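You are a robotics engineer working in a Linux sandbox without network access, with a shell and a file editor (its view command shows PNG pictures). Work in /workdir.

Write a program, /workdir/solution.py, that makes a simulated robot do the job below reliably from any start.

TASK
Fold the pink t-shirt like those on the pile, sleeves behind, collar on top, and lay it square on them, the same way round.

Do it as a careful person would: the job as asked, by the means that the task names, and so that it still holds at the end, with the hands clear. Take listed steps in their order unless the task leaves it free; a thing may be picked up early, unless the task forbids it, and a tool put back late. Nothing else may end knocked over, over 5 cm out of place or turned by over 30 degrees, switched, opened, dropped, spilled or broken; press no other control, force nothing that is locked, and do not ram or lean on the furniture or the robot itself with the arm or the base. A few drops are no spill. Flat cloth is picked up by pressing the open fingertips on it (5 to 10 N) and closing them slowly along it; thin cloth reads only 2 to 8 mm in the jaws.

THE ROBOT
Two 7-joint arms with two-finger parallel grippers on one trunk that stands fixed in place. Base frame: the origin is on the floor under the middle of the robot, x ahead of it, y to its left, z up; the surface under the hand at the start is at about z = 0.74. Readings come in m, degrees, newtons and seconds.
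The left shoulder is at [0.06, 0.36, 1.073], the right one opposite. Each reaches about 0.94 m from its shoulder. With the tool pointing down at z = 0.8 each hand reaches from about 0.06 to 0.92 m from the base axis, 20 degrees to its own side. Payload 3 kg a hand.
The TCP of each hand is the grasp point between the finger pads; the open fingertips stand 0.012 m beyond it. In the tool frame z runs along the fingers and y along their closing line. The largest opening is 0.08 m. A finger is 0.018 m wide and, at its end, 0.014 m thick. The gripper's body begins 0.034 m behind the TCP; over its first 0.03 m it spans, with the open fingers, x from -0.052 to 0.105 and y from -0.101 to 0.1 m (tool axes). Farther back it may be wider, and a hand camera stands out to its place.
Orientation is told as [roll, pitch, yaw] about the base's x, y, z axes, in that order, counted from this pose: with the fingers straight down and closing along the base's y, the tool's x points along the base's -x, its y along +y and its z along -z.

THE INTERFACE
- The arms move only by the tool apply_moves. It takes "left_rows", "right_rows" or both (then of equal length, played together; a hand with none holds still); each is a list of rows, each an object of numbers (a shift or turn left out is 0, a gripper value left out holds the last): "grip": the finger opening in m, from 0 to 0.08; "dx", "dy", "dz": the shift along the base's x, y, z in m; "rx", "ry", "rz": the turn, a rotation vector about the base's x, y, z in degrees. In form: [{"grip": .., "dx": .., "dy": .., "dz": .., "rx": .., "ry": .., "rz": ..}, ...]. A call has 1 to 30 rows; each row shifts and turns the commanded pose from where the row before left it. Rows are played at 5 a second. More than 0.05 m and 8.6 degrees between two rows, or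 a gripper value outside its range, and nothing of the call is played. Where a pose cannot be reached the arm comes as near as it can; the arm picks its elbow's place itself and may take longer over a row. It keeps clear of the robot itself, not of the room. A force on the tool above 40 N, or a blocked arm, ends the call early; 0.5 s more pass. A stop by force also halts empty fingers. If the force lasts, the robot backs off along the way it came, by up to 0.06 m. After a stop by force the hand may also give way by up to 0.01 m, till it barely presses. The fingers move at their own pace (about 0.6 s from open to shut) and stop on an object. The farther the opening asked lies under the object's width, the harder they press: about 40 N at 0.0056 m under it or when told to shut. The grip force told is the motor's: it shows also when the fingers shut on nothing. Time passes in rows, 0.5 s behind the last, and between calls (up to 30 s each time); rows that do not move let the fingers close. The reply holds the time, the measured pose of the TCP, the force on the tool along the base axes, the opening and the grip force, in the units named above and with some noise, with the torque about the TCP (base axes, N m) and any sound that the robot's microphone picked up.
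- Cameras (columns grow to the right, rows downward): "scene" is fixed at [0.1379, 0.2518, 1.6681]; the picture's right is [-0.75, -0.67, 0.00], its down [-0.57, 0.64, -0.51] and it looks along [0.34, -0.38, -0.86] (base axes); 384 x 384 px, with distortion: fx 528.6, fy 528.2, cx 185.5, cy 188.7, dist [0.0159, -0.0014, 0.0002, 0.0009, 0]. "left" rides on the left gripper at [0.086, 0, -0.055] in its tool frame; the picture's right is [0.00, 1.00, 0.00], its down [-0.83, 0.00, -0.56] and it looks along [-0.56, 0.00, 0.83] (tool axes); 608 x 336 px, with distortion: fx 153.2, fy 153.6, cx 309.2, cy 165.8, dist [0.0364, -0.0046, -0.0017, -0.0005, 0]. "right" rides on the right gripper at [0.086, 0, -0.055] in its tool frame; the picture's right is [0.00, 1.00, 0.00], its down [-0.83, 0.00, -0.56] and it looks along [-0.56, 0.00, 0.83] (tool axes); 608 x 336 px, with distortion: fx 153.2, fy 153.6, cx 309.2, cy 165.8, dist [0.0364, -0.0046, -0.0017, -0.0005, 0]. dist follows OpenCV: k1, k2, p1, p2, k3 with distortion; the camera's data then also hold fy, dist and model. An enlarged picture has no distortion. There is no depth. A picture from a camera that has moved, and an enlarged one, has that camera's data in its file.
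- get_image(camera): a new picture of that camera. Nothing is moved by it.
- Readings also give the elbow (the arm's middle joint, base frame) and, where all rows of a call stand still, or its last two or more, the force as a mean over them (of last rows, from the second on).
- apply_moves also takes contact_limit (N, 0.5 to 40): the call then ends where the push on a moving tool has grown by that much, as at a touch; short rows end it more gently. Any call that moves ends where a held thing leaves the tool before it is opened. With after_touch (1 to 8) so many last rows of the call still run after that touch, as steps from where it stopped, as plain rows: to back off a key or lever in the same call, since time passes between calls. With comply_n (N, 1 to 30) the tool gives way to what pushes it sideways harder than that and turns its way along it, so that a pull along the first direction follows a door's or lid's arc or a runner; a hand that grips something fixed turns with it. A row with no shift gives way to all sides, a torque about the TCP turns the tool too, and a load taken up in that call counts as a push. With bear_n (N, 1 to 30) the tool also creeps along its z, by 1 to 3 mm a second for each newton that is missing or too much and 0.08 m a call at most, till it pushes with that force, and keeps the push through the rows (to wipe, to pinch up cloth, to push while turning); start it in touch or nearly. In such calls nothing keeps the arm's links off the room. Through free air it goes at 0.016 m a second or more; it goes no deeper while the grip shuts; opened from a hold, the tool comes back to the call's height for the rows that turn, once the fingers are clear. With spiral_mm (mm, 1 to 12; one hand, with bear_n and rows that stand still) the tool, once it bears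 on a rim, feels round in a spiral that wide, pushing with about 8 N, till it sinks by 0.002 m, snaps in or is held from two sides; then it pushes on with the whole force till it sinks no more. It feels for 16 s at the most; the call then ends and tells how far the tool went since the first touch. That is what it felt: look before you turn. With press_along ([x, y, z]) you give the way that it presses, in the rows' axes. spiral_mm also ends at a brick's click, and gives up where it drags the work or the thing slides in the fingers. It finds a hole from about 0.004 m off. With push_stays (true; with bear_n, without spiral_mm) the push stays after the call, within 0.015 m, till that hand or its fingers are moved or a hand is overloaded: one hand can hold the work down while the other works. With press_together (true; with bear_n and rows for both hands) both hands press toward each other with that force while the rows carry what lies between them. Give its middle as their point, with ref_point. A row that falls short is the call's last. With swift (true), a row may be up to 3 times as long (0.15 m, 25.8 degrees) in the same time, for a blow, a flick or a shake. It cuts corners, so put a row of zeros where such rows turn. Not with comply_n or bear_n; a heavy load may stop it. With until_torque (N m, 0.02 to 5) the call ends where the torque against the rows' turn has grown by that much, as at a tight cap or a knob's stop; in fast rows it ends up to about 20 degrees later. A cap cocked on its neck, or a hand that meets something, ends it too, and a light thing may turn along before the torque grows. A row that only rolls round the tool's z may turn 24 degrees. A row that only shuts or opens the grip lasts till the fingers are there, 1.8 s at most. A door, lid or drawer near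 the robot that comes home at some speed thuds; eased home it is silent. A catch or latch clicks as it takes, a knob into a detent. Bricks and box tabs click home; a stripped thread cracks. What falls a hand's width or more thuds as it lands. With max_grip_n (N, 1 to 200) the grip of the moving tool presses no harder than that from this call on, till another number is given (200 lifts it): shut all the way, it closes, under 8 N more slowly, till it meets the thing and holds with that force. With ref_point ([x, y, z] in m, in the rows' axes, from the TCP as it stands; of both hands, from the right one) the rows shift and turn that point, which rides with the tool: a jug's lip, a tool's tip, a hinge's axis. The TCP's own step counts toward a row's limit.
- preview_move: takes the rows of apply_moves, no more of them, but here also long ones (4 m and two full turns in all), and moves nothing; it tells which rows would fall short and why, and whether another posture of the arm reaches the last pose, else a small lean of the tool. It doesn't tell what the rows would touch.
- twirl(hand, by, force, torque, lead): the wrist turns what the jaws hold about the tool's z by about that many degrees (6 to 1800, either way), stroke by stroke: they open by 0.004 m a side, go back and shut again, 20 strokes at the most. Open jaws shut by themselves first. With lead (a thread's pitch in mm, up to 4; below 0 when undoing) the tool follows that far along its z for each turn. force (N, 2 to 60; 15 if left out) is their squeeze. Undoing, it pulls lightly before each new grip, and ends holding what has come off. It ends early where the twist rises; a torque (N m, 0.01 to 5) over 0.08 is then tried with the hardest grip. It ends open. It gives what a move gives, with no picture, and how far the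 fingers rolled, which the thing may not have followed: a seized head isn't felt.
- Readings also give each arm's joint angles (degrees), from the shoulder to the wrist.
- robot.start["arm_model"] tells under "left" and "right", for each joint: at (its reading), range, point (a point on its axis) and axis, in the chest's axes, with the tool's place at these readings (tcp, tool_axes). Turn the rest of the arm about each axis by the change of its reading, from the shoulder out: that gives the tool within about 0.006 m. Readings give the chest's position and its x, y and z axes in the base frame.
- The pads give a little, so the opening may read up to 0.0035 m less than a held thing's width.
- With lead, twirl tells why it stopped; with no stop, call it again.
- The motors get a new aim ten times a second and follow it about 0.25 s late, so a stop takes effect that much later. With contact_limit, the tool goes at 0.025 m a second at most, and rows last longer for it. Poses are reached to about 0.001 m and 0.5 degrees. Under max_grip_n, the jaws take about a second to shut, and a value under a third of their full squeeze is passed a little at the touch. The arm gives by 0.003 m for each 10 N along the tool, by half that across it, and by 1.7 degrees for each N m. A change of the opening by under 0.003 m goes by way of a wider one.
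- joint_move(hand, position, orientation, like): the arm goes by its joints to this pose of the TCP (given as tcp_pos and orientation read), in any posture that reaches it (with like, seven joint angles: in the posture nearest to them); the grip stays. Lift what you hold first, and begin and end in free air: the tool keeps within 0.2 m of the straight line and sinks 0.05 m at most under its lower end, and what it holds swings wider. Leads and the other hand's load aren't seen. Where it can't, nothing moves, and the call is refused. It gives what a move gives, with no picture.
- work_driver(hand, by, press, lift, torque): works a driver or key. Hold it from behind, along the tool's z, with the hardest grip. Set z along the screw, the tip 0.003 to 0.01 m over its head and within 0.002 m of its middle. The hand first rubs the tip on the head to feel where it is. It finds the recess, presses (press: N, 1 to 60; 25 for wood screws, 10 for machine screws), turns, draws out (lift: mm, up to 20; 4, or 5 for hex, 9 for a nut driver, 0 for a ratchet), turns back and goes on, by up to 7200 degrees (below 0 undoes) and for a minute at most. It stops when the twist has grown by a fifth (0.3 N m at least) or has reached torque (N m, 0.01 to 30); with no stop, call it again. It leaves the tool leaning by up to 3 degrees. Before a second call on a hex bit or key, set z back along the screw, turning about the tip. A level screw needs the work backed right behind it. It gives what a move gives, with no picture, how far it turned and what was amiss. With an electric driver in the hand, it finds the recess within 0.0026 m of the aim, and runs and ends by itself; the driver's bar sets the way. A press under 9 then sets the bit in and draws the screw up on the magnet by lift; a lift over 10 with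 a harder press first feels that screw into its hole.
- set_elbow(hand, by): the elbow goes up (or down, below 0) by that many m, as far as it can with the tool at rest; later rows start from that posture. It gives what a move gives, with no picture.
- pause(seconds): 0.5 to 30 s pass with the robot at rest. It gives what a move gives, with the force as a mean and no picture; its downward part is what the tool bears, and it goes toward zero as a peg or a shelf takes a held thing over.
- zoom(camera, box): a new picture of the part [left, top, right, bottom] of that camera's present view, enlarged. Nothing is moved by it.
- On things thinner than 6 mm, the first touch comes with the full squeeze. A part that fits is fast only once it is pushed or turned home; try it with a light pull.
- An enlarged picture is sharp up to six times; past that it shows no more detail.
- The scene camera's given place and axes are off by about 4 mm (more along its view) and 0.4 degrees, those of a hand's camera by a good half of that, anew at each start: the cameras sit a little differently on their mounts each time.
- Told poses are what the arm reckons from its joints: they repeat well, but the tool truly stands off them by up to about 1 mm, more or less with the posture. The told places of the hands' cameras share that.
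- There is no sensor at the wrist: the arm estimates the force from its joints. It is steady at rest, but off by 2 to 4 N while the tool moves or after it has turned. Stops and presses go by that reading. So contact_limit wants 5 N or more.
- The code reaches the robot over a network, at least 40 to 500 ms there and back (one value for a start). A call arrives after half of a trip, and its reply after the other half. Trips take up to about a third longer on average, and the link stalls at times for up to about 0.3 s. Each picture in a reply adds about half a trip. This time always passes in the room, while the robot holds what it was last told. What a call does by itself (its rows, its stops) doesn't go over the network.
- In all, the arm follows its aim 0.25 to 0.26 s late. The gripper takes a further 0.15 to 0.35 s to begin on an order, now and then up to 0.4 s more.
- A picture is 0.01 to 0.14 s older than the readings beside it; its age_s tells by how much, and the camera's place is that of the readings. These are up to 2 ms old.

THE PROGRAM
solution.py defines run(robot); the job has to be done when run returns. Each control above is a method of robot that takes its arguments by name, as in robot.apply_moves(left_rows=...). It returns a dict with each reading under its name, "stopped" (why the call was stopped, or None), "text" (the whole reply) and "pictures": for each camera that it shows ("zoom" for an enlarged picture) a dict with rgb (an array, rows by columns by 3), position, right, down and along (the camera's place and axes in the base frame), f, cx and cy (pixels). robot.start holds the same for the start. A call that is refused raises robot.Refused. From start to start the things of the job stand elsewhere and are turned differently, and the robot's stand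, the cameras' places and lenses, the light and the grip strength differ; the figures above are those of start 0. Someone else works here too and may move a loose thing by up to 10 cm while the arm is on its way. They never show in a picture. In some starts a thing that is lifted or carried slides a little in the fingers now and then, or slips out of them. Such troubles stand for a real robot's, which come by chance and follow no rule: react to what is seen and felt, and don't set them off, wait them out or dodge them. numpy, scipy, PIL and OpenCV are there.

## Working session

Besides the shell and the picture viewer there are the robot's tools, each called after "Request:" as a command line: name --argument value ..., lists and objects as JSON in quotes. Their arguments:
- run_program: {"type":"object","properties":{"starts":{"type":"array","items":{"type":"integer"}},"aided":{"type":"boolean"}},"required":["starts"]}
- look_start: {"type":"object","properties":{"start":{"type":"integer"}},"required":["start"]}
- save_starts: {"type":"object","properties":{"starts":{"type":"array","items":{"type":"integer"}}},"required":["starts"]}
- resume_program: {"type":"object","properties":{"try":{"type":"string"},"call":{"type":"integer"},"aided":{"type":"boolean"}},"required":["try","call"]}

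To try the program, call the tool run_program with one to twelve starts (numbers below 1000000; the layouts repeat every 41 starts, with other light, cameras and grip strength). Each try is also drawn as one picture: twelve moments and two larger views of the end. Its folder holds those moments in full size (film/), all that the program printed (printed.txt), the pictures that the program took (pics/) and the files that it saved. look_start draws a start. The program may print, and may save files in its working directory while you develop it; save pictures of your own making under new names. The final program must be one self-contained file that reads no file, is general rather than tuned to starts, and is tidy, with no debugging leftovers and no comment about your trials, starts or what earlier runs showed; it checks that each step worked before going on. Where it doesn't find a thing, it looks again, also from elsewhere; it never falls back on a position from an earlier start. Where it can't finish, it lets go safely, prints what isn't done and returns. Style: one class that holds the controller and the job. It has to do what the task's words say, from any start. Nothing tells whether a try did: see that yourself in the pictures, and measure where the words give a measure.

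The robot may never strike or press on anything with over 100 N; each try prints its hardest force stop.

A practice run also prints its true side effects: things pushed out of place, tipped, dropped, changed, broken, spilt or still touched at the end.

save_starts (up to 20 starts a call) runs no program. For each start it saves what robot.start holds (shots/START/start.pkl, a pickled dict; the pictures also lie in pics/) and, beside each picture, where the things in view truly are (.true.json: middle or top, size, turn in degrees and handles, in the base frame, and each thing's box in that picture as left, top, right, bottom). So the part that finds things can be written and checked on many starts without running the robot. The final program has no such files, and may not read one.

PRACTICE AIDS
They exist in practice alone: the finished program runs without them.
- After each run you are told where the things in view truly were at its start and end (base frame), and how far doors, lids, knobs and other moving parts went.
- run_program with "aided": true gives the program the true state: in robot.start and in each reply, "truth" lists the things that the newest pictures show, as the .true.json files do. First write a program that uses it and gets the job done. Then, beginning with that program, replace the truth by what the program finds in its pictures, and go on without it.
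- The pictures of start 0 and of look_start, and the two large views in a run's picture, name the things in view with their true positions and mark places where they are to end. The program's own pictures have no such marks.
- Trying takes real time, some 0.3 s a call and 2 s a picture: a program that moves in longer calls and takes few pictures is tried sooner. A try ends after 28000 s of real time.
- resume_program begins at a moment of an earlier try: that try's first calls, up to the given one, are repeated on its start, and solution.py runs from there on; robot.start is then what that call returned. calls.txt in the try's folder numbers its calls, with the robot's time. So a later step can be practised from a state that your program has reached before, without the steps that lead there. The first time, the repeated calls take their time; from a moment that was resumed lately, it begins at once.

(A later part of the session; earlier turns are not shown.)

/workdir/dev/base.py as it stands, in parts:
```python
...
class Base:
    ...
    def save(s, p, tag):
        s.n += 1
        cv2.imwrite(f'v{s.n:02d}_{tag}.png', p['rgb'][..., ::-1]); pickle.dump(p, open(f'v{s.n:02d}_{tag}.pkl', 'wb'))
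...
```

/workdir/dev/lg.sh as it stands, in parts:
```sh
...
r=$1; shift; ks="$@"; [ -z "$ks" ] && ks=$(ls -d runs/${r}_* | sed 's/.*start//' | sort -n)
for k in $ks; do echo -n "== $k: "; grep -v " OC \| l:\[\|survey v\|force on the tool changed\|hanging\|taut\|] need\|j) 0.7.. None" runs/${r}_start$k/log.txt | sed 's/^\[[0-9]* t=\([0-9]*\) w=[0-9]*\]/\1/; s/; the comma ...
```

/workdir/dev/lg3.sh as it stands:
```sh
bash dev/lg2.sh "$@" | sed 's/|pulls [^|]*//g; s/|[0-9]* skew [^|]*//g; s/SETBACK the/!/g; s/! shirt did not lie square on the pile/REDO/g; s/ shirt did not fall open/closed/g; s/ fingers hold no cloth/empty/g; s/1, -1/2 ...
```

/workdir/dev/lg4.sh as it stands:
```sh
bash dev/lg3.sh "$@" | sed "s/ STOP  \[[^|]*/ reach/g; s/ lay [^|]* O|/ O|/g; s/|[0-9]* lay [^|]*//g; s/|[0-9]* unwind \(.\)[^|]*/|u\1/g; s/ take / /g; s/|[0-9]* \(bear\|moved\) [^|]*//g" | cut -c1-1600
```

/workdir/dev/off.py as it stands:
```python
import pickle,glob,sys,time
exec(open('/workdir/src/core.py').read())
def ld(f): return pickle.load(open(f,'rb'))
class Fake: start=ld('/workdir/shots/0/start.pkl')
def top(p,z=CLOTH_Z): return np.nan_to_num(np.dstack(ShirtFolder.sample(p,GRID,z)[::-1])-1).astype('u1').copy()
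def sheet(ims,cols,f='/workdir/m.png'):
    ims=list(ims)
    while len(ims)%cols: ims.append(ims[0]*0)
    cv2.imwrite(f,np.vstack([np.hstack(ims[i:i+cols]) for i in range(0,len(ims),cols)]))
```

Request:
run_program --starts '[451,453,454,456,457,463,466,467,468,470,474,477]' --aided true

```text
start 451: the program ran to its end; ended at 484 s after 184 calls; force stops 0; side effects: none; picture: runs/051_start451/film.png
truly, at the start (base frame, m): pink t-shirt middle [0.51, 0.083, 0.765], its own corners (two of the hem, then the upper outer ends) [[0.428, 0.056, 0.742], [0.518, 0.051, 0.754], [0.459, 0.171, 0.741], [0.517, 0.008, 0.741]], the middle of its top edge [0.547, 0.186, 0.743], 19% lying open; folded pink t-shirt middle [0.464, -0.249, 0.792], turned -76.0 degrees; folded pink t-shirt middle [0.47, -0.249, 0.771], turned -75.0 degrees; folded pink t-shirt middle [0.475, -0.242, 0.75], turned -78.0 degrees
truly, at the end (base frame, m): pink t-shirt middle [0.503, 0.176, 0.749], its own corners (two of the hem, then the upper outer ends) [[0.488, 0.415, 0.751], [0.561, 0.405, 0.749], [0.445, 0.068, 0.77], [0.49, 0.076, 0.757]], the middle of its top edge [0.476, -0.029, 0.742], 50% lying open; folded pink t-shirt middle [0.464, -0.249, 0.792], turned -76.0 degrees; folded pink t-shirt middle [0.475, -0.242, 0.75], turned -78.0 degrees; folded pink t-shirt middle [0.47, -0.249, 0.771], turned -75.0 degrees

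start 453: the program ran to its end; ended at 310 s after 128 calls; force stops 0; side effects: none; picture: runs/051_start453/film.png
truly, at the start (base frame, m): pink t-shirt middle [0.449, -0.088, 0.765], its own corners (two of the hem, then the upper outer ends) [[0.365, -0.072, 0.742], [0.441, -0.12, 0.754], [0.446, 0.014, 0.741], [0.42, -0.157, 0.741]], the middle of its top edge [0.531, -0.015, 0.743], 19% lying open; folded pink t-shirt middle [0.475, -0.436, 0.792], turned -83.0 degrees; folded pink t-shirt middle [0.481, -0.437, 0.771], turned -82.0 degrees; folded pink t-shirt middle [0.486, -0.431, 0.75], turned -85.0 degrees
truly, at the end (base frame, m): pink t-shirt middle [0.486, 0.03, 0.748], its own corners (two of the hem, then the upper outer ends) [[0.718, -0.023, 0.748], [0.714, -0.038, 0.758], [0.354, 0.009, 0.757], [0.385, 0.018, 0.78]], the middle of its top edge [0.275, 0.071, 0.742], 49% lying open
The shirt is not folded and stacked: stopped in row 2 (left hand): the arm was blocked (forearm on something outside); the commanded pose is now the measured one

start 454: the program ran to its end; ended at 481 s after 196 calls; force stops 0; side effects: none; picture: runs/051_start454/film.png
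truly, at the start (base frame, m): pink t-shirt middle [0.455, 0.027, 0.765], its own corners (two of the hem, then the upper outer ends) [[0.372, 0.051, 0.742], [0.444, -0.004, 0.754], [0.462, 0.129, 0.741], [0.419, -0.039, 0.741]], the middle of its top edge [0.544, 0.092, 0.743], 19% lying open; folded pink t-shirt middle [0.422, -0.373, 0.792], turned -82.0 degrees; folded pink t-shirt middle [0.428, -0.374, 0.771], turned -80.0 degrees; folded pink t-shirt middle [0.433, -0.367, 0.75], turned -83.0 degrees
truly, at the end (base frame, m): pink t-shirt middle [0.428, -0.381, 0.815], its own corners (two of the hem, then the upper outer ends) [[0.506, -0.344, 0.812], [0.499, -0.422, 0.812], [0.461, -0.46, 0.824], [0.481, -0.406, 0.824]], the middle of its top edge [0.555, -0.372, 0.79], 28% lying open; folded pink t-shirt middle [0.421, -0.373, 0.792], turned -82.0 degrees; folded pink t-shirt middle [0.428, -0.374, 0.771], turned -80.0 degrees; folded pink t-shirt middle [0.433, -0.367, 0.75], turned -83.0 degrees

start 456: the program ran to its end; ended at 272 s after 120 calls; force stops 0; side effects: none; picture: runs/051_start456/film.png
truly, at the start (base frame, m): pink t-shirt middle [0.565, 0.033, 0.765], its own corners (two of the hem, then the upper outer ends) [[0.482, 0.011, 0.742], [0.571, 0.001, 0.754], [0.518, 0.124, 0.741], [0.568, -0.042, 0.741]], the middle of its top edge [0.607, 0.134, 0.743], 19% lying open; folded pink t-shirt middle [0.561, -0.294, 0.792], turned -70.0 degrees; folded pink t-shirt middle [0.568, -0.299, 0.771], turned -69.0 degrees; folded pink t-shirt middle [0.571, -0.289, 0.75], turned -71.0 degrees
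truly, at the end (base frame, m): pink t-shirt middle [0.555, -0.299, 0.816], its own corners (two of the hem, then the upper outer ends) [[0.617, -0.258, 0.819], [0.632, -0.3, 0.811], [0.653, -0.318, 0.811], [0.545, -0.234, 0.823]], the middle of its top edge [0.68, -0.251, 0.795], 29% lying open; folded pink t-shirt middle [0.561, -0.294, 0.792], turned -70.0 degrees; folded pink t-shirt middle [0.568, -0.299, 0.771], turned -69.0 degrees; folded pink t-shirt middle [0.571, -0.289, 0.75], turned -71.0 degrees

start 457: the program ran to its end; ended at 488 s after 187 calls; force stops 0; side effects: none; picture: runs/051_start457/film.png
truly, at the start (base frame, m): pink t-shirt middle [0.636, -0.015, 0.765], its own corners (two of the hem, then the upper outer ends) [[0.55, -0.018, 0.742], [0.635, -0.048, 0.754], [0.61, 0.084, 0.741], [0.623, -0.088, 0.741]], the middle of its top edge [0.699, 0.075, 0.743], 19% lying open; folded pink t-shirt middle [0.703, -0.287, 0.792], turned -62.0 degrees; folded pink t-shirt middle [0.709, -0.292, 0.771], turned -61.0 degrees; folded pink t-shirt middle [0.712, -0.284, 0.75], turned -64.0 degrees
truly, at the end (base frame, m): pink t-shirt middle [0.632, 0.206, 0.747], its own corners (two of the hem, then the upper outer ends) [[0.648, 0.025, 0.742], [0.426, 0.081, 0.741], [0.436, 0.396, 0.75], [0.897, 0.252, 0.745]], the middle of its top edge [0.705, 0.372, 0.757], 79% lying open; folded pink t-shirt middle [0.704, -0.287, 0.792], turned -62.0 degrees

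start 463: the program ran to its end; ended at 298 s after 119 calls; force stops 0; side effects: none; picture: runs/051_start463/film.png
truly, at the start (base frame, m): pink t-shirt middle [0.523, -0.015, 0.765], its own corners (two of the hem, then the upper outer ends) [[0.437, -0.019, 0.742], [0.522, -0.048, 0.754], [0.496, 0.084, 0.741], [0.51, -0.088, 0.741]], the middle of its top edge [0.585, 0.076, 0.743], 19% lying open; folded pink t-shirt middle [0.536, -0.408, 0.792], turned -93.0 degrees; folded pink t-shirt middle [0.538, -0.415, 0.771], turned -92.0 degrees; folded pink t-shirt middle [0.544, -0.412, 0.75], turned -94.0 degrees
truly, at the end (base frame, m): pink t-shirt middle [0.532, -0.41, 0.816], its own corners (two of the hem, then the upper outer ends) [[0.592, -0.419, 0.819], [0.602, -0.474, 0.811], [0.556, -0.447, 0.808], [0.561, -0.341, 0.811]], the middle of its top edge [0.663, -0.409, 0.793], 28% lying open; folded pink t-shirt middle [0.536, -0.408, 0.792], turned -93.0 degrees; folded pink t-shirt middle [0.538, -0.415, 0.771], turned -92.0 degrees; folded pink t-shirt middle [0.544, -0.412, 0.75], turned -94.0 degrees

start 466: the program ran to its end; ended at 349 s after 141 calls; force stops 0; side effects: none; picture: runs/051_start466/film.png
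truly, at the start (base frame, m): pink t-shirt middle [0.551, 0.096, 0.765], its own corners (two of the hem, then the upper outer ends) [[0.465, 0.099, 0.742], [0.547, 0.063, 0.754], [0.532, 0.196, 0.741], [0.532, 0.023, 0.741]], the middle of its top edge [0.62, 0.181, 0.743], 19% lying open; folded pink t-shirt middle [0.589, -0.202, 0.792], turned -96.0 degrees; folded pink t-shirt middle [0.591, -0.213, 0.771], turned -95.0 degrees; folded pink t-shirt middle [0.597, -0.21, 0.75], turned -97.0 degrees
truly, at the end (base frame, m): pink t-shirt middle [0.588, -0.205, 0.815], its own corners (two of the hem, then the upper outer ends) [[0.678, -0.193, 0.812], [0.648, -0.27, 0.815], [0.624, -0.269, 0.812], [0.639, -0.17, 0.82]], the middle of its top edge [0.711, -0.213, 0.799], 28% lying open; folded pink t-shirt middle [0.589, -0.202, 0.792], turned -96.0 degrees; folded pink t-shirt middle [0.591, -0.213, 0.771], turned -95.0 degrees; folded pink t-shirt middle [0.597, -0.21, 0.75], turned -97.0 degrees

start 467: the program ran to its end; ended at 499 s after 193 calls; force stops 0; side effects: none; picture: runs/051_start467/film.png
truly, at the start (base frame, m): pink t-shirt middle [0.634, 0.033, 0.765], its own corners (two of the hem, then the upper outer ends) [[0.554, 0.064, 0.742], [0.62, 0.003, 0.754], [0.65, 0.134, 0.741], [0.592, -0.029, 0.741]], the middle of its top edge [0.728, 0.089, 0.743], 19% lying open; folded pink t-shirt middle [0.632, -0.379, 0.792], turned -86.0 degrees; folded pink t-shirt middle [0.639, -0.382, 0.771], turned -85.0 degrees; folded pink t-shirt middle [0.644, -0.377, 0.75], turned -88.0 degrees
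truly, at the end (base frame, m): pink t-shirt middle [0.687, 0.022, 0.745], its own corners (two of the hem, then the upper outer ends) [[0.442, -0.149, 0.757], [0.43, 0.17, 0.742], [0.778, 0.187, 0.747], [0.78, -0.155, 0.747]], the middle of its top edge [0.905, 0.042, 0.742], 91% lying open; folded pink t-shirt middle [0.632, -0.379, 0.792], turned -86.0 degrees; folded pink t-shirt middle [0.639, -0.382, 0.771], turned -85.0 degrees; folded pink t-shirt middle [0.644, -0.377, 0.75], turned -88.0 degrees

start 468: the program ran to its end; ended at 278 s after 119 calls; force stops 0; side effects: none; picture: runs/051_start468/film.png
truly, at the start (base frame, m): pink t-shirt middle [0.6, 0.016, 0.765], its own corners (two of the hem, then the upper outer ends) [[0.521, 0.05, 0.742], [0.585, -0.013, 0.754], [0.619, 0.116, 0.741], [0.557, -0.045, 0.741]], the middle of its top edge [0.696, 0.07, 0.743], 19% lying open; folded pink t-shirt middle [0.656, -0.257, 0.792], turned -81.0 degrees; folded pink t-shirt middle [0.662, -0.258, 0.771], turned -80.0 degrees; folded pink t-shirt middle [0.667, -0.251, 0.75], turned -83.0 degrees
truly, at the end (base frame, m): pink t-shirt middle [0.65, -0.257, 0.816], its own corners (two of the hem, then the upper outer ends) [[0.736, -0.236, 0.819], [0.748, -0.262, 0.811], [0.706, -0.323, 0.818], [0.644, -0.21, 0.817]], the middle of its top edge [0.775, -0.227, 0.801], 27% lying open; folded pink t-shirt middle [0.656, -0.257, 0.792], turned -81.0 degrees; folded pink t-shirt middle [0.662, -0.258, 0.771], turned -80.0 degrees; folded pink t-shirt middle [0.667, -0.251, 0.75], turned -83.0 degrees

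start 470: the program ran to its end; ended at 494 s after 198 calls; force stops 0; side effects: none; picture: runs/051_start470/film.png
truly, at the start (base frame, m): pink t-shirt middle [0.445, 0.037, 0.765], its own corners (two of the hem, then the upper outer ends) [[0.359, 0.034, 0.742], [0.443, 0.004, 0.754], [0.421, 0.136, 0.741], [0.431, -0.037, 0.741]], the middle of its top edge [0.509, 0.125, 0.743], 19% lying open; folded pink t-shirt middle [0.407, -0.331, 0.792], turned -93.0 degrees; folded pink t-shirt middle [0.409, -0.339, 0.771], turned -92.0 degrees; folded pink t-shirt middle [0.415, -0.336, 0.75], turned -95.0 degrees
truly, at the end (base frame, m): pink t-shirt middle [0.671, 0.158, 0.751], its own corners (two of the hem, then the upper outer ends) [[0.69, 0.034, 0.758], [0.732, -0.091, 0.761], [0.452, 0.078, 0.748], [0.775, 0.325, 0.768]], the middle of its top edge [0.6, 0.307, 0.742], 54% lying open; folded pink t-shirt middle [0.407, -0.331, 0.792], turned -93.0 degrees; folded pink t-shirt middle [0.409, -0.339, 0.771], turned -92.0 degrees; folded pink t-shirt middle [0.415, -0.336, 0.75], turned -95.0 degrees

start 474: the program ran to its end; ended at 279 s after 119 calls; force stops 0; side effects: none; picture: runs/051_start474/film.png
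truly, at the start (base frame, m): pink t-shirt middle [0.628, 0.028, 0.765], its own corners (two of the hem, then the upper outer ends) [[0.549, 0.063, 0.742], [0.613, -0.001, 0.754], [0.649, 0.128, 0.741], [0.584, -0.032, 0.741]], the middle of its top edge [0.725, 0.08, 0.743], 19% lying open; folded pink t-shirt middle [0.637, -0.356, 0.792], turned -68.0 degrees; folded pink t-shirt middle [0.643, -0.361, 0.771], turned -67.0 degrees; folded pink t-shirt middle [0.647, -0.352, 0.75], turned -70.0 degrees
truly, at the end (base frame, m): pink t-shirt middle [0.636, -0.364, 0.815], its own corners (two of the hem, then the upper outer ends) [[0.707, -0.324, 0.821], [0.726, -0.398, 0.82], [0.682, -0.34, 0.818], [0.609, -0.264, 0.81]], the middle of its top edge [0.751, -0.304, 0.798], 30% lying open; folded pink t-shirt middle [0.637, -0.356, 0.792], turned -68.0 degrees; folded pink t-shirt middle [0.643, -0.361, 0.771], turned -67.0 degrees; folded pink t-shirt middle [0.647, -0.352, 0.75], turned -70.0 degrees

start 477: the program ran to its end; ended at 291 s after 127 calls; force stops 0; side effects: none; picture: runs/051_start477/film.png
truly, at the start (base frame, m): pink t-shirt middle [0.539, 0.007, 0.765], its own corners (two of the hem, then the upper outer ends) [[0.454, 0.018, 0.742], [0.533, -0.026, 0.754], [0.531, 0.109, 0.741], [0.514, -0.064, 0.741]], the middle of its top edge [0.617, 0.084, 0.743], 19% lying open; folded pink t-shirt middle [0.608, -0.239, 0.792], turned -117.0 degrees; folded pink t-shirt middle [0.607, -0.243, 0.771], turned -116.0 degrees; folded pink t-shirt middle [0.615, -0.239, 0.75], turned -119.0 degrees
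truly, at the end (base frame, m): pink t-shirt middle [0.607, -0.236, 0.815], its own corners (two of the hem, then the upper outer ends) [[0.723, -0.247, 0.812], [0.647, -0.3, 0.81], [0.635, -0.329, 0.811], [0.676, -0.195, 0.817]], the middle of its top edge [0.72, -0.296, 0.797], 29% lying open; folded pink t-shirt middle [0.608, -0.239, 0.792], turned -117.0 degrees; folded pink t-shirt middle [0.607, -0.243, 0.771], turned -116.0 degrees; folded pink t-shirt middle [0.615, -0.239, 0.75], turned -119.0 degrees
```

```bash
cd /workdir; bash dev/lg4.sh 051; python dev/e31.py runs/051_* | head -14
```

```text
== 451: 51 side|m .947 2 .006 63|82 FORCED h|82 hem|m .913 2 .008 |120 faults [-.005-.047j  .057-.093j]|sl|m .906 2 .007 -21|sl|box 30 .443+.408j .825|m .886 2 .004 21|157 faults [.057-.015j .025-.049j]|157 side|m .898 2 .01 78|m .93 -1, .009 78|box 80 .482+.21j .908|sl|ul|box 176 .48+.212j .902|293 !empty|box -8 .264+.222j .83 .025+.013j|ur|334 stack .076 .014+.022j 10.883 [.014 .007 .019 .062]|345 REDO|ul|ur|398 O|412 side|m .904 2 .005 -97|m .923 1, .005 -94|
== 453: 50 side|m .936 2 .007 48|82 FORCED h|82 hem|m .899 2 .007 15|sl|m .925 2 .005 33|m .931 -1, .011 34|sl|m .952 -1, .009 48|box 48 .48+.196j .939|sl|box 167 .48+.197j .938|255 STOP row 1 left hand: blocked forearm on something outside|260 STOP row 2 left hand: blocked forearm on something outside|261 STOP row 1 left hand: blocked forearm on something outside|262 STOP row 1 left hand: blocked forearm on something outside|266 STOP row 1 left hand: blocked forearm on something outside|268 STOP row 1 left hand: blocked forearm on something outside|269 STOP row 1 left hand: blocked forearm on something outside|272 STOP row 1 left hand: blocked forearm on something outside|273 STOP row 1 left hand: blocked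 forearm on something outside|274 STOP row 1 left hand: blocked forearm on something outside|277 STOP row 1 left hand: blocked forearm on something outside|279 STOP row 1 left hand: blocked forearm on something outside|280 STOP row 1 left hand: blocked forearm on something outside|285 STOP row 1 left hand: blocked forearm on something outside|287 STOP row 1 left hand: blocked forearm on something outside|288 STOP row 1 left hand: blocked|291 STOP row 1 left hand: blocked|292 STOP row 1 left hand: blocked forearm on something outside|294 STOP row 1 left hand: blocked forearm on something outside|296 STOP row 1 left hand: blocked forearm on something outside|298 STOP row 1 left hand: blocked forearm on something outside|299 STOP row 1 left hand: blocked forearm on something outside|302 STOP row 2 left hand: blocked forearm on something outside|303 STOP row 2 left hand: block
== 454: 49 side|m .937 2 .008 48|79 FORCED h|79 hem|m .907 2 .012 |109 side|m .884 2 .009 -72|141 faults [.079-.009j .01 -.003j]|sl|m .872 2 .008 -27|159 hem|m .869 2 .011 -1|ul|233 O|sl|sl|279 corners|m .864 -1, .01 19 True|sl|m .869 -1, .01 54 True|330 side|m .928 2 .006 -93|m .932 1, .007 -93|box -91 .477+.202j .91|sl|box -158 .479+.202j .914|box 23 .24+.208j .88 .022+.005j|480 stack .016 .019-.001j -5.213 [ .016 -.004 -.008  .   ]|
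== 456: 46 side|m .929 2 .006 63|73 FORCED h|73 hem|m .907 2 .005 -6|sl|box 35 .486+.441j .801|m .926 2 .004 31|m .926 -1, .008 31|sl|m .949 -1, .007 55|box 54 .48+.197j .931|sl|box 165 .485+.2j .922|sl|box -17 .264+.205j .883 .022+.003j|226 slide1 .04j .0 .024 .01 goal .04j .0 .024|box -16 .262+.204j .893 .021+.003j|ur|272 stack .009 .005+.006j 1.117 [ .003  .009 -.006 -.002]|
== 457: 55 m .839 -1, .015 -97.5|55 side|m .944 2 .005 78|90 FORCED h|90 hem|m .906 2 .009 4|sl|m .895 2 .006 34|m .924 -1, .01 33|sl|m .963 -1, .01 70|box 70 .474+.206j .907|sl|box 166 .482+.203j .907|box -18 .245+.207j .854 .019-.007j|ur|284 stack .019 .006+.008j 9.147 [ .019  .002  .017 -.002]|296 REDO|307 reach|348 O|sl|377 side|m .9 2 .005 73 True|sl|m .857 2 .005 72 True|428 side|m .813 2 .01 78|458 side|
== 463: 53 side|m .953 2 .006 52|86 FORCED h|sl|m .936 2 .006 52|102 hem|m .926 2 .004 3|sl|m .951 2 .005 31|m .948 -1, .009 31|sl|m .996 -1, .008 54|box 53 .479+.198j .937|sl|box 165 .481+.199j .931|box -14 .242+.202j .861 .028-.006j|ur|298 stack .008 .014+.009j 3.233 [ .006 -.002 -.005  .006]|
== 466: 52 side|m .938 2 .005 78|80 FORCED h|sl|m .921 2 .009 49|97 hem|m .907 2 .006 -4|134 faults [-.003-.049j  .07 -.092j]|sl|m .909 2 .006 -24|sl|m .847 2 .005 25|168 side|m .903 2 .011 78|m .937 -1, .01 78|sl|m .962 -1, .011 78|box 78 .487+.192j .951|sl|box 168 .484+.189j .961|304 STOP row 4 left hand: blocked arm near the other arm|box -11 .252+.193j .931 .029+.007j|348 stack .015 .018+.01j -1.115 [ .015  .001 -.007  .001]|
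== 467: 52 side|m .949 2 .005 73|82 FORCED h|sl|m .939 2 .006 61|98 hem|m .911 2 .005 3|sl|box 34 .468+.436j .801|m .922 2 .006 28|m .942 -1, .009 28|edge .002 .079|sl|m .971 -1, .008 79|box 79 .478+.199j .936|sl|box 161 .484+.197j .938|box -23 .252+.199j .908|ur|292 !closed|303 reach|344 O|357 side|m .948 2 .005 -76 True|sl|m .854 2 .009 -142 True|409 side|ul|m .872 2 .014 -73|sl|m .878 2 .014 -45|462 hem|
== 468: 50 side|m .938 2 .004 70|76 FORCED h|sl|m .932 2 .006 61|91 hem|m .903 2 .005 -1|sl|m .888 2 .004 34|m .938 -1, .01 34|sl|m .97 -1, .01 48|box 47 .474+.2j .926|sl|box 174 .479+.198j .931|box -9 .244+.202j .857 .017-.011j|ur|278 stack .009 -.002+.002j 4.864 [ .004  .003 -.003  .004]|
== 470: 49 side|m .936 2 .006 48|81 FORCED h|sl|m .938 2 .006 48|96 hem|m .909 2 .005 1|sl|m .941 2 .005 37|m .937 -1, .011 36|edge .003 .078|sl|m .955 -1, .01 52|edge .003 .079|box 49 .476+.198j .939|sl|box 169 .48+.199j .939|box -8 .234+.202j .907 .025-.023j|ur|285 stack .019 .022-.01j -1.74 [ .019 -.009 -.005  .007]|294 REDO|ul|350 O|363 corners|434 O|ul|486 O|
== 474: 46 side|m .954 2 .006 73|77 FORCED h|sl|m .955 2 .006 54|90 hem|m .921 2 .004 |sl|m .939 2 .004 34|m .945 -1, .004 34|sl|m .972 -1, .004 79|box 80 .485+.201j .927|sl|box 162 .488+.2j .928|box -18 .26+.217j .858 .025-.003j|ur|279 stack .012 .006-.001j 4.171 [ .012  .001 -.005  .011]|
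== 477: 50 side|m .941 2 .006 69|76 FORCED h|sl|m .934 2 .005 54|91 hem|m .906 2 .007 -15|sl|box 25 .481+.423j .805|m .928 2 .004 22|m .933 -1, .007 21|sl|m .953 -1, .006 49|box 51 .485+.206j .919|sl|box 170 .489+.205j .922|box -7 .25+.205j .902 .027-.005j|246 slide1 .025+.02j .0 .025 .01 goal .02j .0 .025|box -7 .256+.205j .904 .02-.004j|291 stack .006 .006+.001j -.211 [.006 .006 .001 .   ]|
051_451  side  480  264  222 -116  120  236  -45  -45   29   29  221  204   35 None 0.36
051_454  side  479  240  208 -103  133  235  -62  -45   -5    5  195  199   38 None 0.28
051_456  hem   485  262  204 -117  127  243  -62  -48    6    6  185  202   40 None 0.29
051_457  hem   482  245  207 -115  128  243  -58  -56    5    5  200  203   36 None 0.31
051_463  hem   481  242  202 -113  127  240  -70  -58    7    7  206  196   41 None 0.28
051_466  side  484  252  193 -116  122  239  -57  -35    5    5  187  185   36 None 0.28
051_468  hem   479  244  202 -117  122  240  -40  -32    3    3  192  198   40 None 0.27
051_470  hem   480  234  202 -102  132  234  -40  -18   -9    9  199  192   35 None 0.28
051_474  hem   488  260  217 -115  125  240  -58  -48   10   10  202  202   40 None 0.3
051_477  hem   489  256  205 -117  126  243  -61  -20   -3    3  204  194   36 None 0.29
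              strip pkL  pkW fold neck  len hem1 hem2 noff |noff| topW foldW top
side       3  481  252  208 -112  125  237  -55  -41    9   13  201  196   36
                 2   10   12    6    6    1    7    5   14   11   15    8    1
hem        7  483  249  206 -114  127  240  -55  -40    3    6  198  198   38
```

```bash
cd /workdir && grep -v " OC " runs/051_start453/log.txt | tail -42 | cut -c1-260 | head -24; tail -32 runs/051_start453/calls.txt | cut -c1-200 | head -12
```

```text
[81 t=211 w=1310] slide (0.025-0.06j) 120.0 0.007 0.01 span 0.329 goal -0.04j 150.0 0.01
[83 t=221 w=1340] STOP stopped in row 1 (right hand): the force on the tool changed by as much as was asked; the commanded pose now l []
[89 t=235 w=1441] survey v18 area 0.089 table (0.232-0.708j) pile (0.475-0.438j) 8.0
[89 t=235 w=1441] box (0.515+0.03j) 167.98 (0.48+0.197j) 0.938 None
[89 t=235 w=1441] skew 0.067
[91 t=244 w=1471] STOP stopped in row 1 (right hand): the force on the tool changed by as much as was asked; the commanded pose now l []
[92 t=251 w=1553] pinch l:[0.3373,0.1417,0.7561] [0,0,-102] q[34,0,-13,0] F[0,0,5] o=0.005 r:[0.2874,0.0053,0.7569] [0,0,78] q[-78,146,58,19] F[1,0,5] o=0.008
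[93 t=255 w=1608] STOP stopped in row 1 (left hand): the arm was blocked (forearm on something outside); the commanded pose is now th []
[93 t=255 w=1608] SETBACK stopped in row 1 (left hand): the arm was blocked (forearm on something outside); the commanded pose is now the measured one
[96 t=260 w=1657] STOP stopped in row 2 (left hand): the arm was blocked (forearm on something outside); the commanded pose is now th []
[97 t=261 w=1658] STOP stopped in row 1 (left hand): the arm was blocked (forearm on something outside); the commanded pose is now th []
[97 t=261 w=1658] SETBACK stopped in row 1 (left hand): the arm was blocked (forearm on something outside); the commanded pose is now the measured one
[98 t=262 w=1659] STOP stopped in row 1 (left hand): the arm was blocked (forearm on something outside); the commanded pose is now th []
[100 t=266 w=1662] STOP stopped in row 1 (left hand): the arm was blocked (forearm on something outside); the commanded pose is now th []
[101 t=268 w=1664] STOP stopped in row 1 (left hand): the arm was blocked (forearm on something outside); the commanded pose is now th []
[101 t=268 w=1664] SETBACK stopped in row 1 (left hand): the arm was blocked (forearm on something outside); the commanded pose is now the measured one
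[102 t=269 w=1665] STOP stopped in row 1 (left hand): the arm was blocked (forearm on something outside); the commanded pose is now th []
[104 t=272 w=1667] STOP stopped in row 1 (left hand): the arm was blocked (forearm on something outside); the commanded pose is now th []
[105 t=273 w=1669] STOP stopped in row 1 (left hand): the arm was blocked (forearm on something outside); the commanded pose is now th []
[105 t=273 w=1669] SETBACK stopped in row 1 (left hand): the arm was blocked (forearm on something outside); the commanded pose is now the measured one
[106 t=274 w=1670] STOP stopped in row 1 (left hand): the arm was blocked (forearm on something outside); the commanded pose is now th []
[108 t=277 w=1673] STOP stopped in row 1 (left hand): the arm was blocked (forearm on something outside); the commanded pose is now th []
[109 t=279 w=1674] STOP stopped in row 1 (left hand): the arm was blocked (forearm on something outside); the commanded pose is now th []
[109 t=279 w=1674] SETBACK stopped in row 1 (left hand): the arm was blocked (forearm on something outside); the commanded pose is now the measured one
97 261.2 s apply_moves
98 262.4 s apply_moves
99 264.7 s apply_moves
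100 265.8 s apply_moves
101 267.5 s apply_moves
102 269.3 s apply_moves
103 270.8 s apply_moves
104 271.9 s apply_moves
105 273.1 s apply_moves
106 274.3 s apply_moves
107 276.1 s apply_moves
108 277.3 s apply_moves
```

View /workdir/runs/051_start453/film.png

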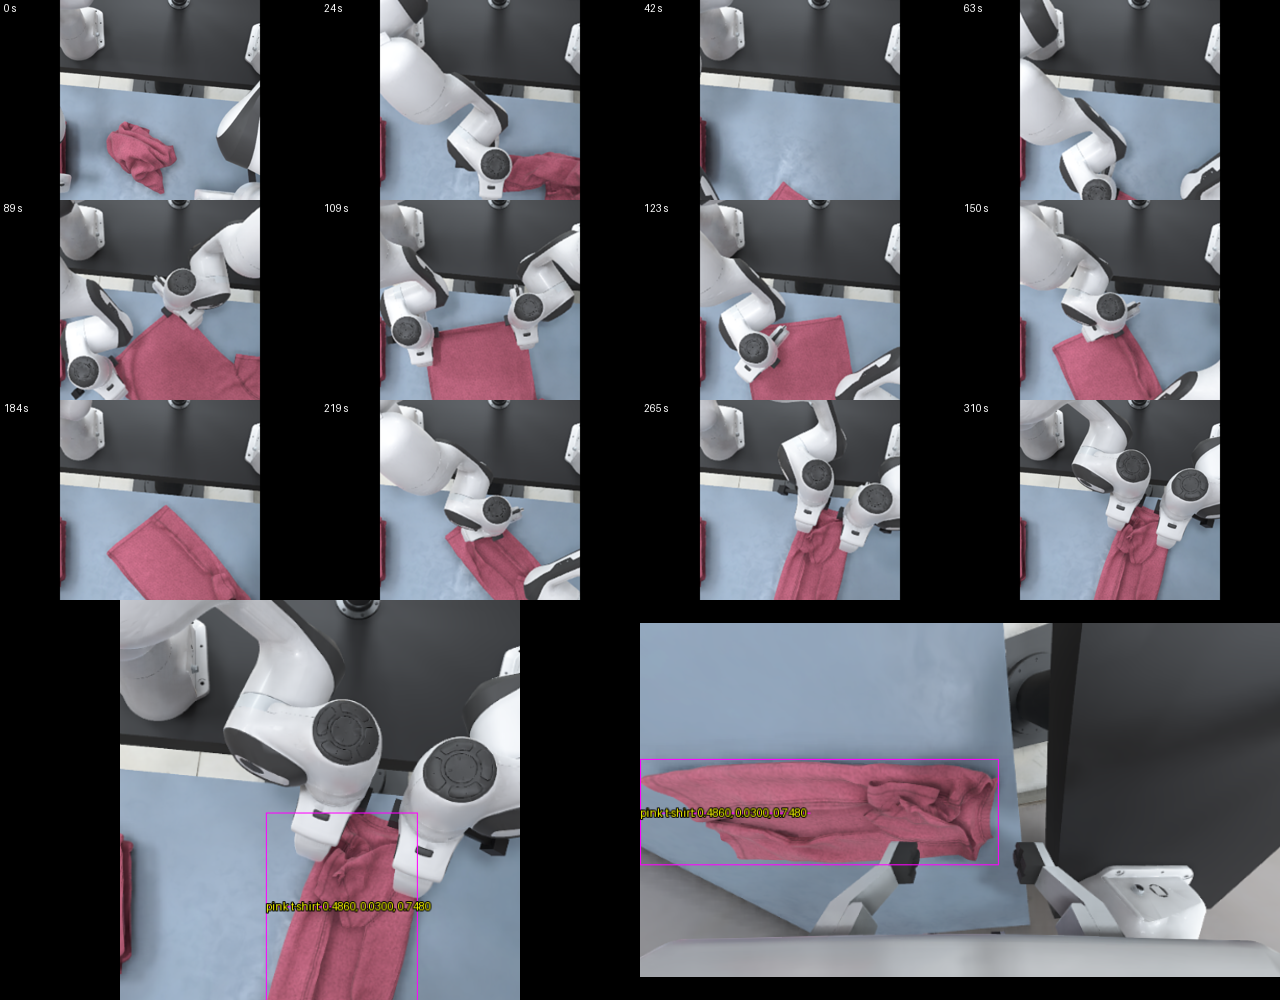

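```bash
cd /workdir && python - <<'E'
import glob,re
n=0
for f in sorted(glob.glob('runs/0[345]*/log.txt')):
    for l in open(f):
        if '] pinch' in l:
            for m in re.finditer(r'([lr]):\[([^]]*)\] \[([^]]*)\] q\[([^]]*)\]',l):
                q=list(map(int,m[4].split(','))); n+=1
                if (abs(q[1])>60 or abs(q[2])>50) and f>'runs/037': print(f[5:-8],l.split(']')[0],m[0])
print(n)
E
grep "pinch\|unwind" runs/051_start453/log.txt | cut -c1-220; ls runs/051_start453/pics | tail -5; ls runs/051_start453/film
```

```text
038_start102 [100 t=257 w=1776 r:[0.3245,-0.0542,0.7565] [0,0,88] q[5,32,-60,17]
043_start248 [63 t=150 w=929 r:[0.2758,-0.0236,0.7563] [0,0,76] q[18,28,-57,14]
051_start453 [92 t=251 w=1553 r:[0.2874,0.0053,0.7569] [0,0,78] q[-78,146,58,19]
2288
[6 t=11 w=56] pinch l:[0.559,-0.0033,0.7557] [0,0,-42] q[27,8,-11,30] F[-1,0,5] o=0.0029 r:[0.5695,-0.3004,1.2696] [0,13,0] q[3,3,1,106] F[2,0,1] o=0.08
[12 t=27 w=209] pinch l:[0.4995,0.3573,0.9803] [0,0,-90] q[6,-6,-2,45] F[-1,1,-1] o=0.0029 r:[0.483,0.0201,0.7556] [0,0,92] q[27,13,-19,25] F[0,-1,5] o=0.0029
[25 t=63 w=451] pinch l:[0.6262,0.2655,0.754] [0,0,-102] q[12,-2,2,24] F[1,0,1] o=0.0032 r:[0.5579,-0.0616,0.7549] [0,0,78] q[22,8,-12,25] F[0,0,5] o=0.004
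[36 t=93 w=630] pinch l:[0.2856,0.0186,0.7542] [0,0,-42] q[39,11,-32,8] F[1,0,6] o=0.0027 r:[0.5192,-0.1881,0.7548] [0,0,138] q[18,2,-2,15] F[-1,2,7] o=0.0038
[57 t=145 w=899] pinch l:[0.5987,0.2528,0.7539] [0,0,-144] q[5,5,-7,21] F[-1,0,6] o=0.0036 r:[0.3044,0.0088,0.7548] [0,0,36] q[29,20,-39,15] F[0,-1,6] o=0.0034
[75 t=195 w=1180] pinch l:[0.749,0.0145,0.7538] [0,0,-135] q[20,12,-14,55] F[0,0,5] o=0.0034 r:[0.4576,-0.183,0.7547] [0,0,45] q[2,16,-33,12] F[-1,-1,6] o=0.0034
[92 t=251 w=1553] pinch l:[0.3373,0.1417,0.7561] [0,0,-102] q[34,0,-13,0] F[0,0,5] o=0.005 r:[0.2874,0.0053,0.7569] [0,0,78] q[-78,146,58,19] F[1,0,5] o=0.008
106_zoom.png
115_zoom.json
115_zoom.png
116_zoom.json
116_zoom.png
00_0s.png
01_24s.png
02_42s.png
03_63s.png
04_89s.png
05_109s.png
06_123s.png
07_150s.png
08_184s.png
09_219s.png
10_265s.png
11_310s.png
```

```bash
cd /workdir && sed -n 88,98p runs/051_start453/calls.txt; ls runs/051_start453/pics | grep png | tail -12; python - <<'E'
from PIL import Image
import glob
fs=['runs/051_start453/film/10_265s.png','runs/051_start453/film/11_310s.png']
ims=[Image.open(f).convert('RGB') for f in fs]; print([i.size for i in ims])
W=sum(i.width for i in ims)*2; m=Image.new('RGB',(W,768)); x=0
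for i in ims: m.paste(i.resize((768,768),Image.LANCZOS),(x,0)); x+=768
m.save('m.png')
E
grep -v " OC " runs/051_start453/log.txt | tail -18 | cut -c1-150; grep -v " OC " runs/051_start466/log.txt | grep -B4 -A2 blocked | cut -c1-250; cat runs/0[345]*/log.txt | grep -c "near the other arm"; grep -l "near the other arm" runs/0[345]*/log.txt
```

```text
88 235.9 s zoom
89 236.6 s zoom
90 242.3 s apply_moves
91 244.3 s apply_moves
92 250.9 s apply_moves
93 255.1 s apply_moves
94 256.7 s apply_moves
95 258.5 s apply_moves
96 260.1 s apply_moves
97 261.2 s apply_moves
98 262.4 s apply_moves
061_zoom.png
062_zoom.png
071_zoom.png
072_zoom.png
084_zoom.png
085_zoom.png
094_zoom.png
095_zoom.png
105_zoom.png
106_zoom.png
115_zoom.png
116_zoom.png
[(640, 400), (640, 400)]
[110 t=280 w=1676] STOP stopped in row 1 (left hand): the arm was blocked (forearm on something outside); the commanded pose is now th []
[112 t=285 w=1680] STOP stopped in row 1 (left hand): the arm was blocked (forearm on something outside); the commanded pose is now th []
[113 t=287 w=1682] STOP stopped in row 1 (left hand): the arm was blocked (forearm on something outside); the commanded pose is now th []
[113 t=287 w=1682] SETBACK stopped in row 1 (left hand): the arm was blocked (forearm on something outside); the commanded pose is now the measured on
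[114 t=288 w=1683] STOP stopped in row 1 (left hand): the arm was blocked; the commanded pose is now the measured one []
[116 t=291 w=1685] STOP stopped in row 1 (left hand): the arm was blocked; the commanded pose is now the measured one []
[117 t=292 w=1687] STOP stopped in row 1 (left hand): the arm was blocked (forearm on something outside); the commanded pose is now th []
[117 t=292 w=1687] SETBACK stopped in row 1 (left hand): the arm was blocked (forearm on something outside); the commanded pose is now the measured on
[118 t=294 w=1688] STOP stopped in row 1 (left hand): the arm was blocked (forearm on something outside); the commanded pose is now th []
[120 t=296 w=1691] STOP stopped in row 1 (left hand): the arm was blocked (forearm on something outside); the commanded pose is now th []
[121 t=298 w=1692] STOP stopped in row 1 (left hand): the arm was blocked (forearm on something outside); the commanded pose is now th []
[121 t=298 w=1692] SETBACK stopped in row 1 (left hand): the arm was blocked (forearm on something outside); the commanded pose is now the measured on
[122 t=299 w=1693] STOP stopped in row 1 (left hand): the arm was blocked (forearm on something outside); the commanded pose is now th []
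[124 t=302 w=1696] STOP stopped in row 2 (left hand): the arm was blocked (forearm on something outside); the commanded pose is now th []
[125 t=303 w=1697] STOP stopped in row 2 (left hand): the arm was blocked (forearm on something outside); the commanded pose is now th []
[125 t=303 w=1697] SETBACK stopped in row 2 (left hand): the arm was blocked (forearm on something outside); the commanded pose is now the measured on
[126 t=306 w=1699] STOP stopped in row 1 (left hand): the arm was blocked (forearm on something outside); the commanded pose is now th []
[128 t=309 w=1702] STOP stopped in row 2 (left hand): the arm was blocked (forearm on something outside); the commanded pose is now th []
[119 t=292 w=1755] box (0.656+0.096j) 168.7 (0.484+0.189j) 0.961 None
[119 t=292 w=1755] skew 0.068
[121 t=299 w=1777] STOP stopped in row 1 (right hand): the force on the tool changed by as much as was asked; the commanded pose now l []
[122 t=303 w=1810] pinch l:[0.469,0.2074,0.7566] [0,-3,-102] q[24,-1,20,10] F[-2,1,8] o=0.0053 r:[0.4306,0.0667,0.7562] [0,-3,79] q[27,19,-27,22] F[1,0,4] o=0.0035
[123 t=304 w=1828] STOP stopped in row 4 (left hand): the arm was blocked (arm near the other arm); the commanded pose is now the meas []
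[130 t=319 w=1949] survey v26 area 0.045 table (0.378-0.61j) pile (0.588-0.204j) -7.0
[130 t=319 w=1949] box (0.728+0.079j) -11.371 (0.252+0.193j) 0.931 (0.029+0.007j)
8
runs/030_start101/log.txt
runs/030_start132/log.txt
runs/032_start26/log.txt
runs/037_start65/log.txt
runs/051_start466/log.txt
```

View /workdir/m.png

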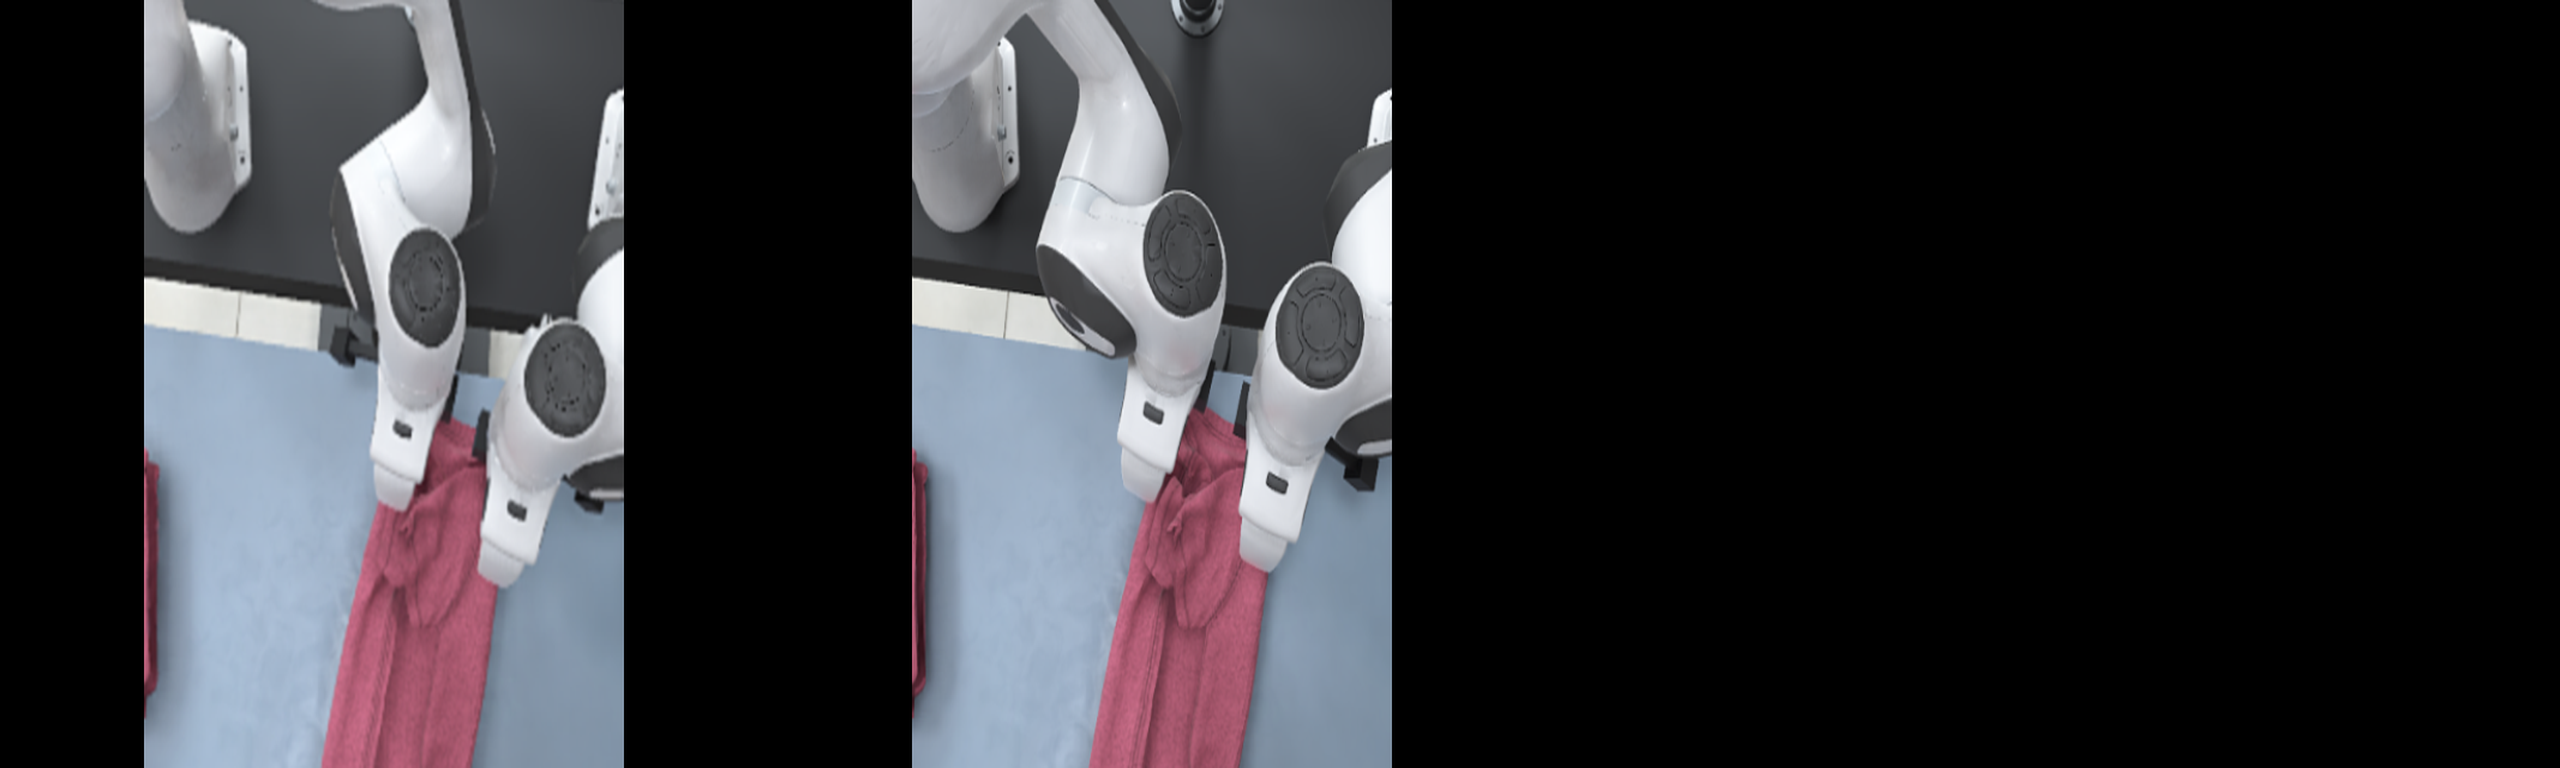

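```bash
cd /workdir && for r in 457 467 470; do echo == $r; grep -v "pinch l\|unwind\| OC \|changed by as much" runs/051_start$r/log.txt | awk -F'[= ]' '$3>283' | sed 's/ table.*//; s/ w=[0-9]*//' | cut -c1-170; done; python dev/big.py 5 0.76 0.0025 $(ls runs/051_start457/*survey_l.pkl | tail -7) $(ls runs/051_start467/*survey_l.pkl | tail -7) $(ls runs/051_start470/*survey_l.pkl | tail -5)
```

```text
== 457
[111 t=284] stack 0.019 (0.006+0.008j) 9.147 [ 0.019  0.002  0.017 -0.002]
[114 t=296] SETBACK the shirt did not lie square on the pile
[119 t=307] STOP  ['left hand out of reach, approached as far as the arm can: row 2 (row 2: the arm is stretched; short by 0.018 m and 0.0 degrees)']
[122 t=310] survey v24 area 0.02
[134 t=347] taut 0.424 0.577
[135 t=348] lay (0.87+0.09j) 85 -1 room 0.024 cloth 0.016 stroke 0.47
[141 t=361] survey v27 area 0.093
[141 t=361] need -0.182
[141 t=361] slide 0.1j 0.0 0.025 0.01 span 0.306 goal 0.1j 0.0 0.025
[149 t=377] survey v29 area 0.095
[149 t=377] take side
[154 t=392] lay (0.46+0.15j) 90 1 room 0.032 cloth 0.018 stroke 0.43
[160 t=411] survey v31 area 0.16
[160 t=411] match 0.9 (1, -1) 0.005 73.5 True
[160 t=411] need -0.072
[160 t=411] slide (-0.075+0.12j) 0.0 0.024 -0.067 span 0.323 goal (-0.062+0.2j) 0.0 0.019
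[168 t=428] survey v33 area 0.148
[168 t=428] match 0.857 (1, -1) 0.005 72.0 True
[168 t=428] take side
[173 t=443] lay (0.46+0.23j) 90 1 room 0.007 cloth 0.018 stroke 0.39
[179 t=458] survey v35 area 0.139
[179 t=458] match 0.813 (1, -1) 0.01 78.0 False
[179 t=458] take side
[184 t=476] lay (0.46+0.23j) 90 1 room 0.007 cloth 0.018 stroke 0.39
== 467
[114 t=292] SETBACK the shirt did not fall open
[119 t=303] STOP  ['right hand out of reach, approached as far as the arm can: row 1 (row 1: the arm is stretched; short by 0.011 m and 0.0 degrees)']
[122 t=307] survey v25 area 0.027
[134 t=342] taut 0.32 0.392
[135 t=344] lay (0.86+0.07j) 90 -1 room 0.126 cloth 0.063 stroke 0.47
[141 t=357] survey v28 area 0.094
[141 t=357] take side
[146 t=373] lay (0.46+0.05j) 90 1 room 0.055 cloth 0.018 stroke 0.47
[153 t=390] survey v30 area 0.17
[153 t=390] match 0.948 (1, -1) 0.005 -76.5 True
[153 t=390] need -0.139
[153 t=390] slide (-0.062+0.28j) -75.0 0.023 -0.075 span 0.273 goal (-0.05+0.32j) -82.5 0.022
[161 t=409] survey v32 area 0.152
[161 t=409] match 0.854 (1, -1) 0.009 -142.5 True
[161 t=409] take side
[166 t=424] lay (0.46+0.05j) 90 1 room 0.055 cloth 0.018 stroke 0.47
[174 t=444] survey v34 area 0.158
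[174 t=444] match 0.872 (1, -1) 0.014 -73.5 False
[174 t=444] need -0.037
[174 t=444] slide (0.088+0.02j) 30.0 0.023 0.01 span 0.322 goal (0.088+0j) 30.0 0.023
[182 t=462] survey v36 area 0.156
[182 t=462] match 0.878 (1, -1) 0.014 -45.0 False
[182 t=462] take hem
[188 t=479] taut 0.284 0.361
[189 t=480] lay (0.46+0.01j) 90 1 room 0.01 cloth 0.014 stroke 0.48
== 470
[118 t=285] stack 0.019 (0.022-0.01j) -1.74 [ 0.019 -0.009 -0.005  0.007]
[121 t=294] SETBACK the shirt did not lie square on the pile
[129 t=308] survey v26 area 0.022
[142 t=348] taut 0.34 0.531
[143 t=350] lay (0.82+0.09j) 80 -1 room 0.01 cloth 0.046 stroke 0.47
[149 t=363] survey v29 area 0.07
[149 t=363] take corners
[155 t=380] taut 0.34 0.498
[156 t=381] lay (0.41+0.19j) 85 1 room 0.006 cloth 0.037 stroke 0.42
[162 t=395] survey v31 area 0.12
[174 t=433] taut 0.343 0.482
[175 t=434] lay (0.86+0.03j) 90 -1 room 0.015 cloth 0.05 stroke 0.47
[181 t=445] survey v34 area 0.1
[194 t=485] taut 0.333 0.531
[195 t=486] lay (0.82+0.09j) 80 -1 room 0.01 cloth 0.046 stroke 0.47
```

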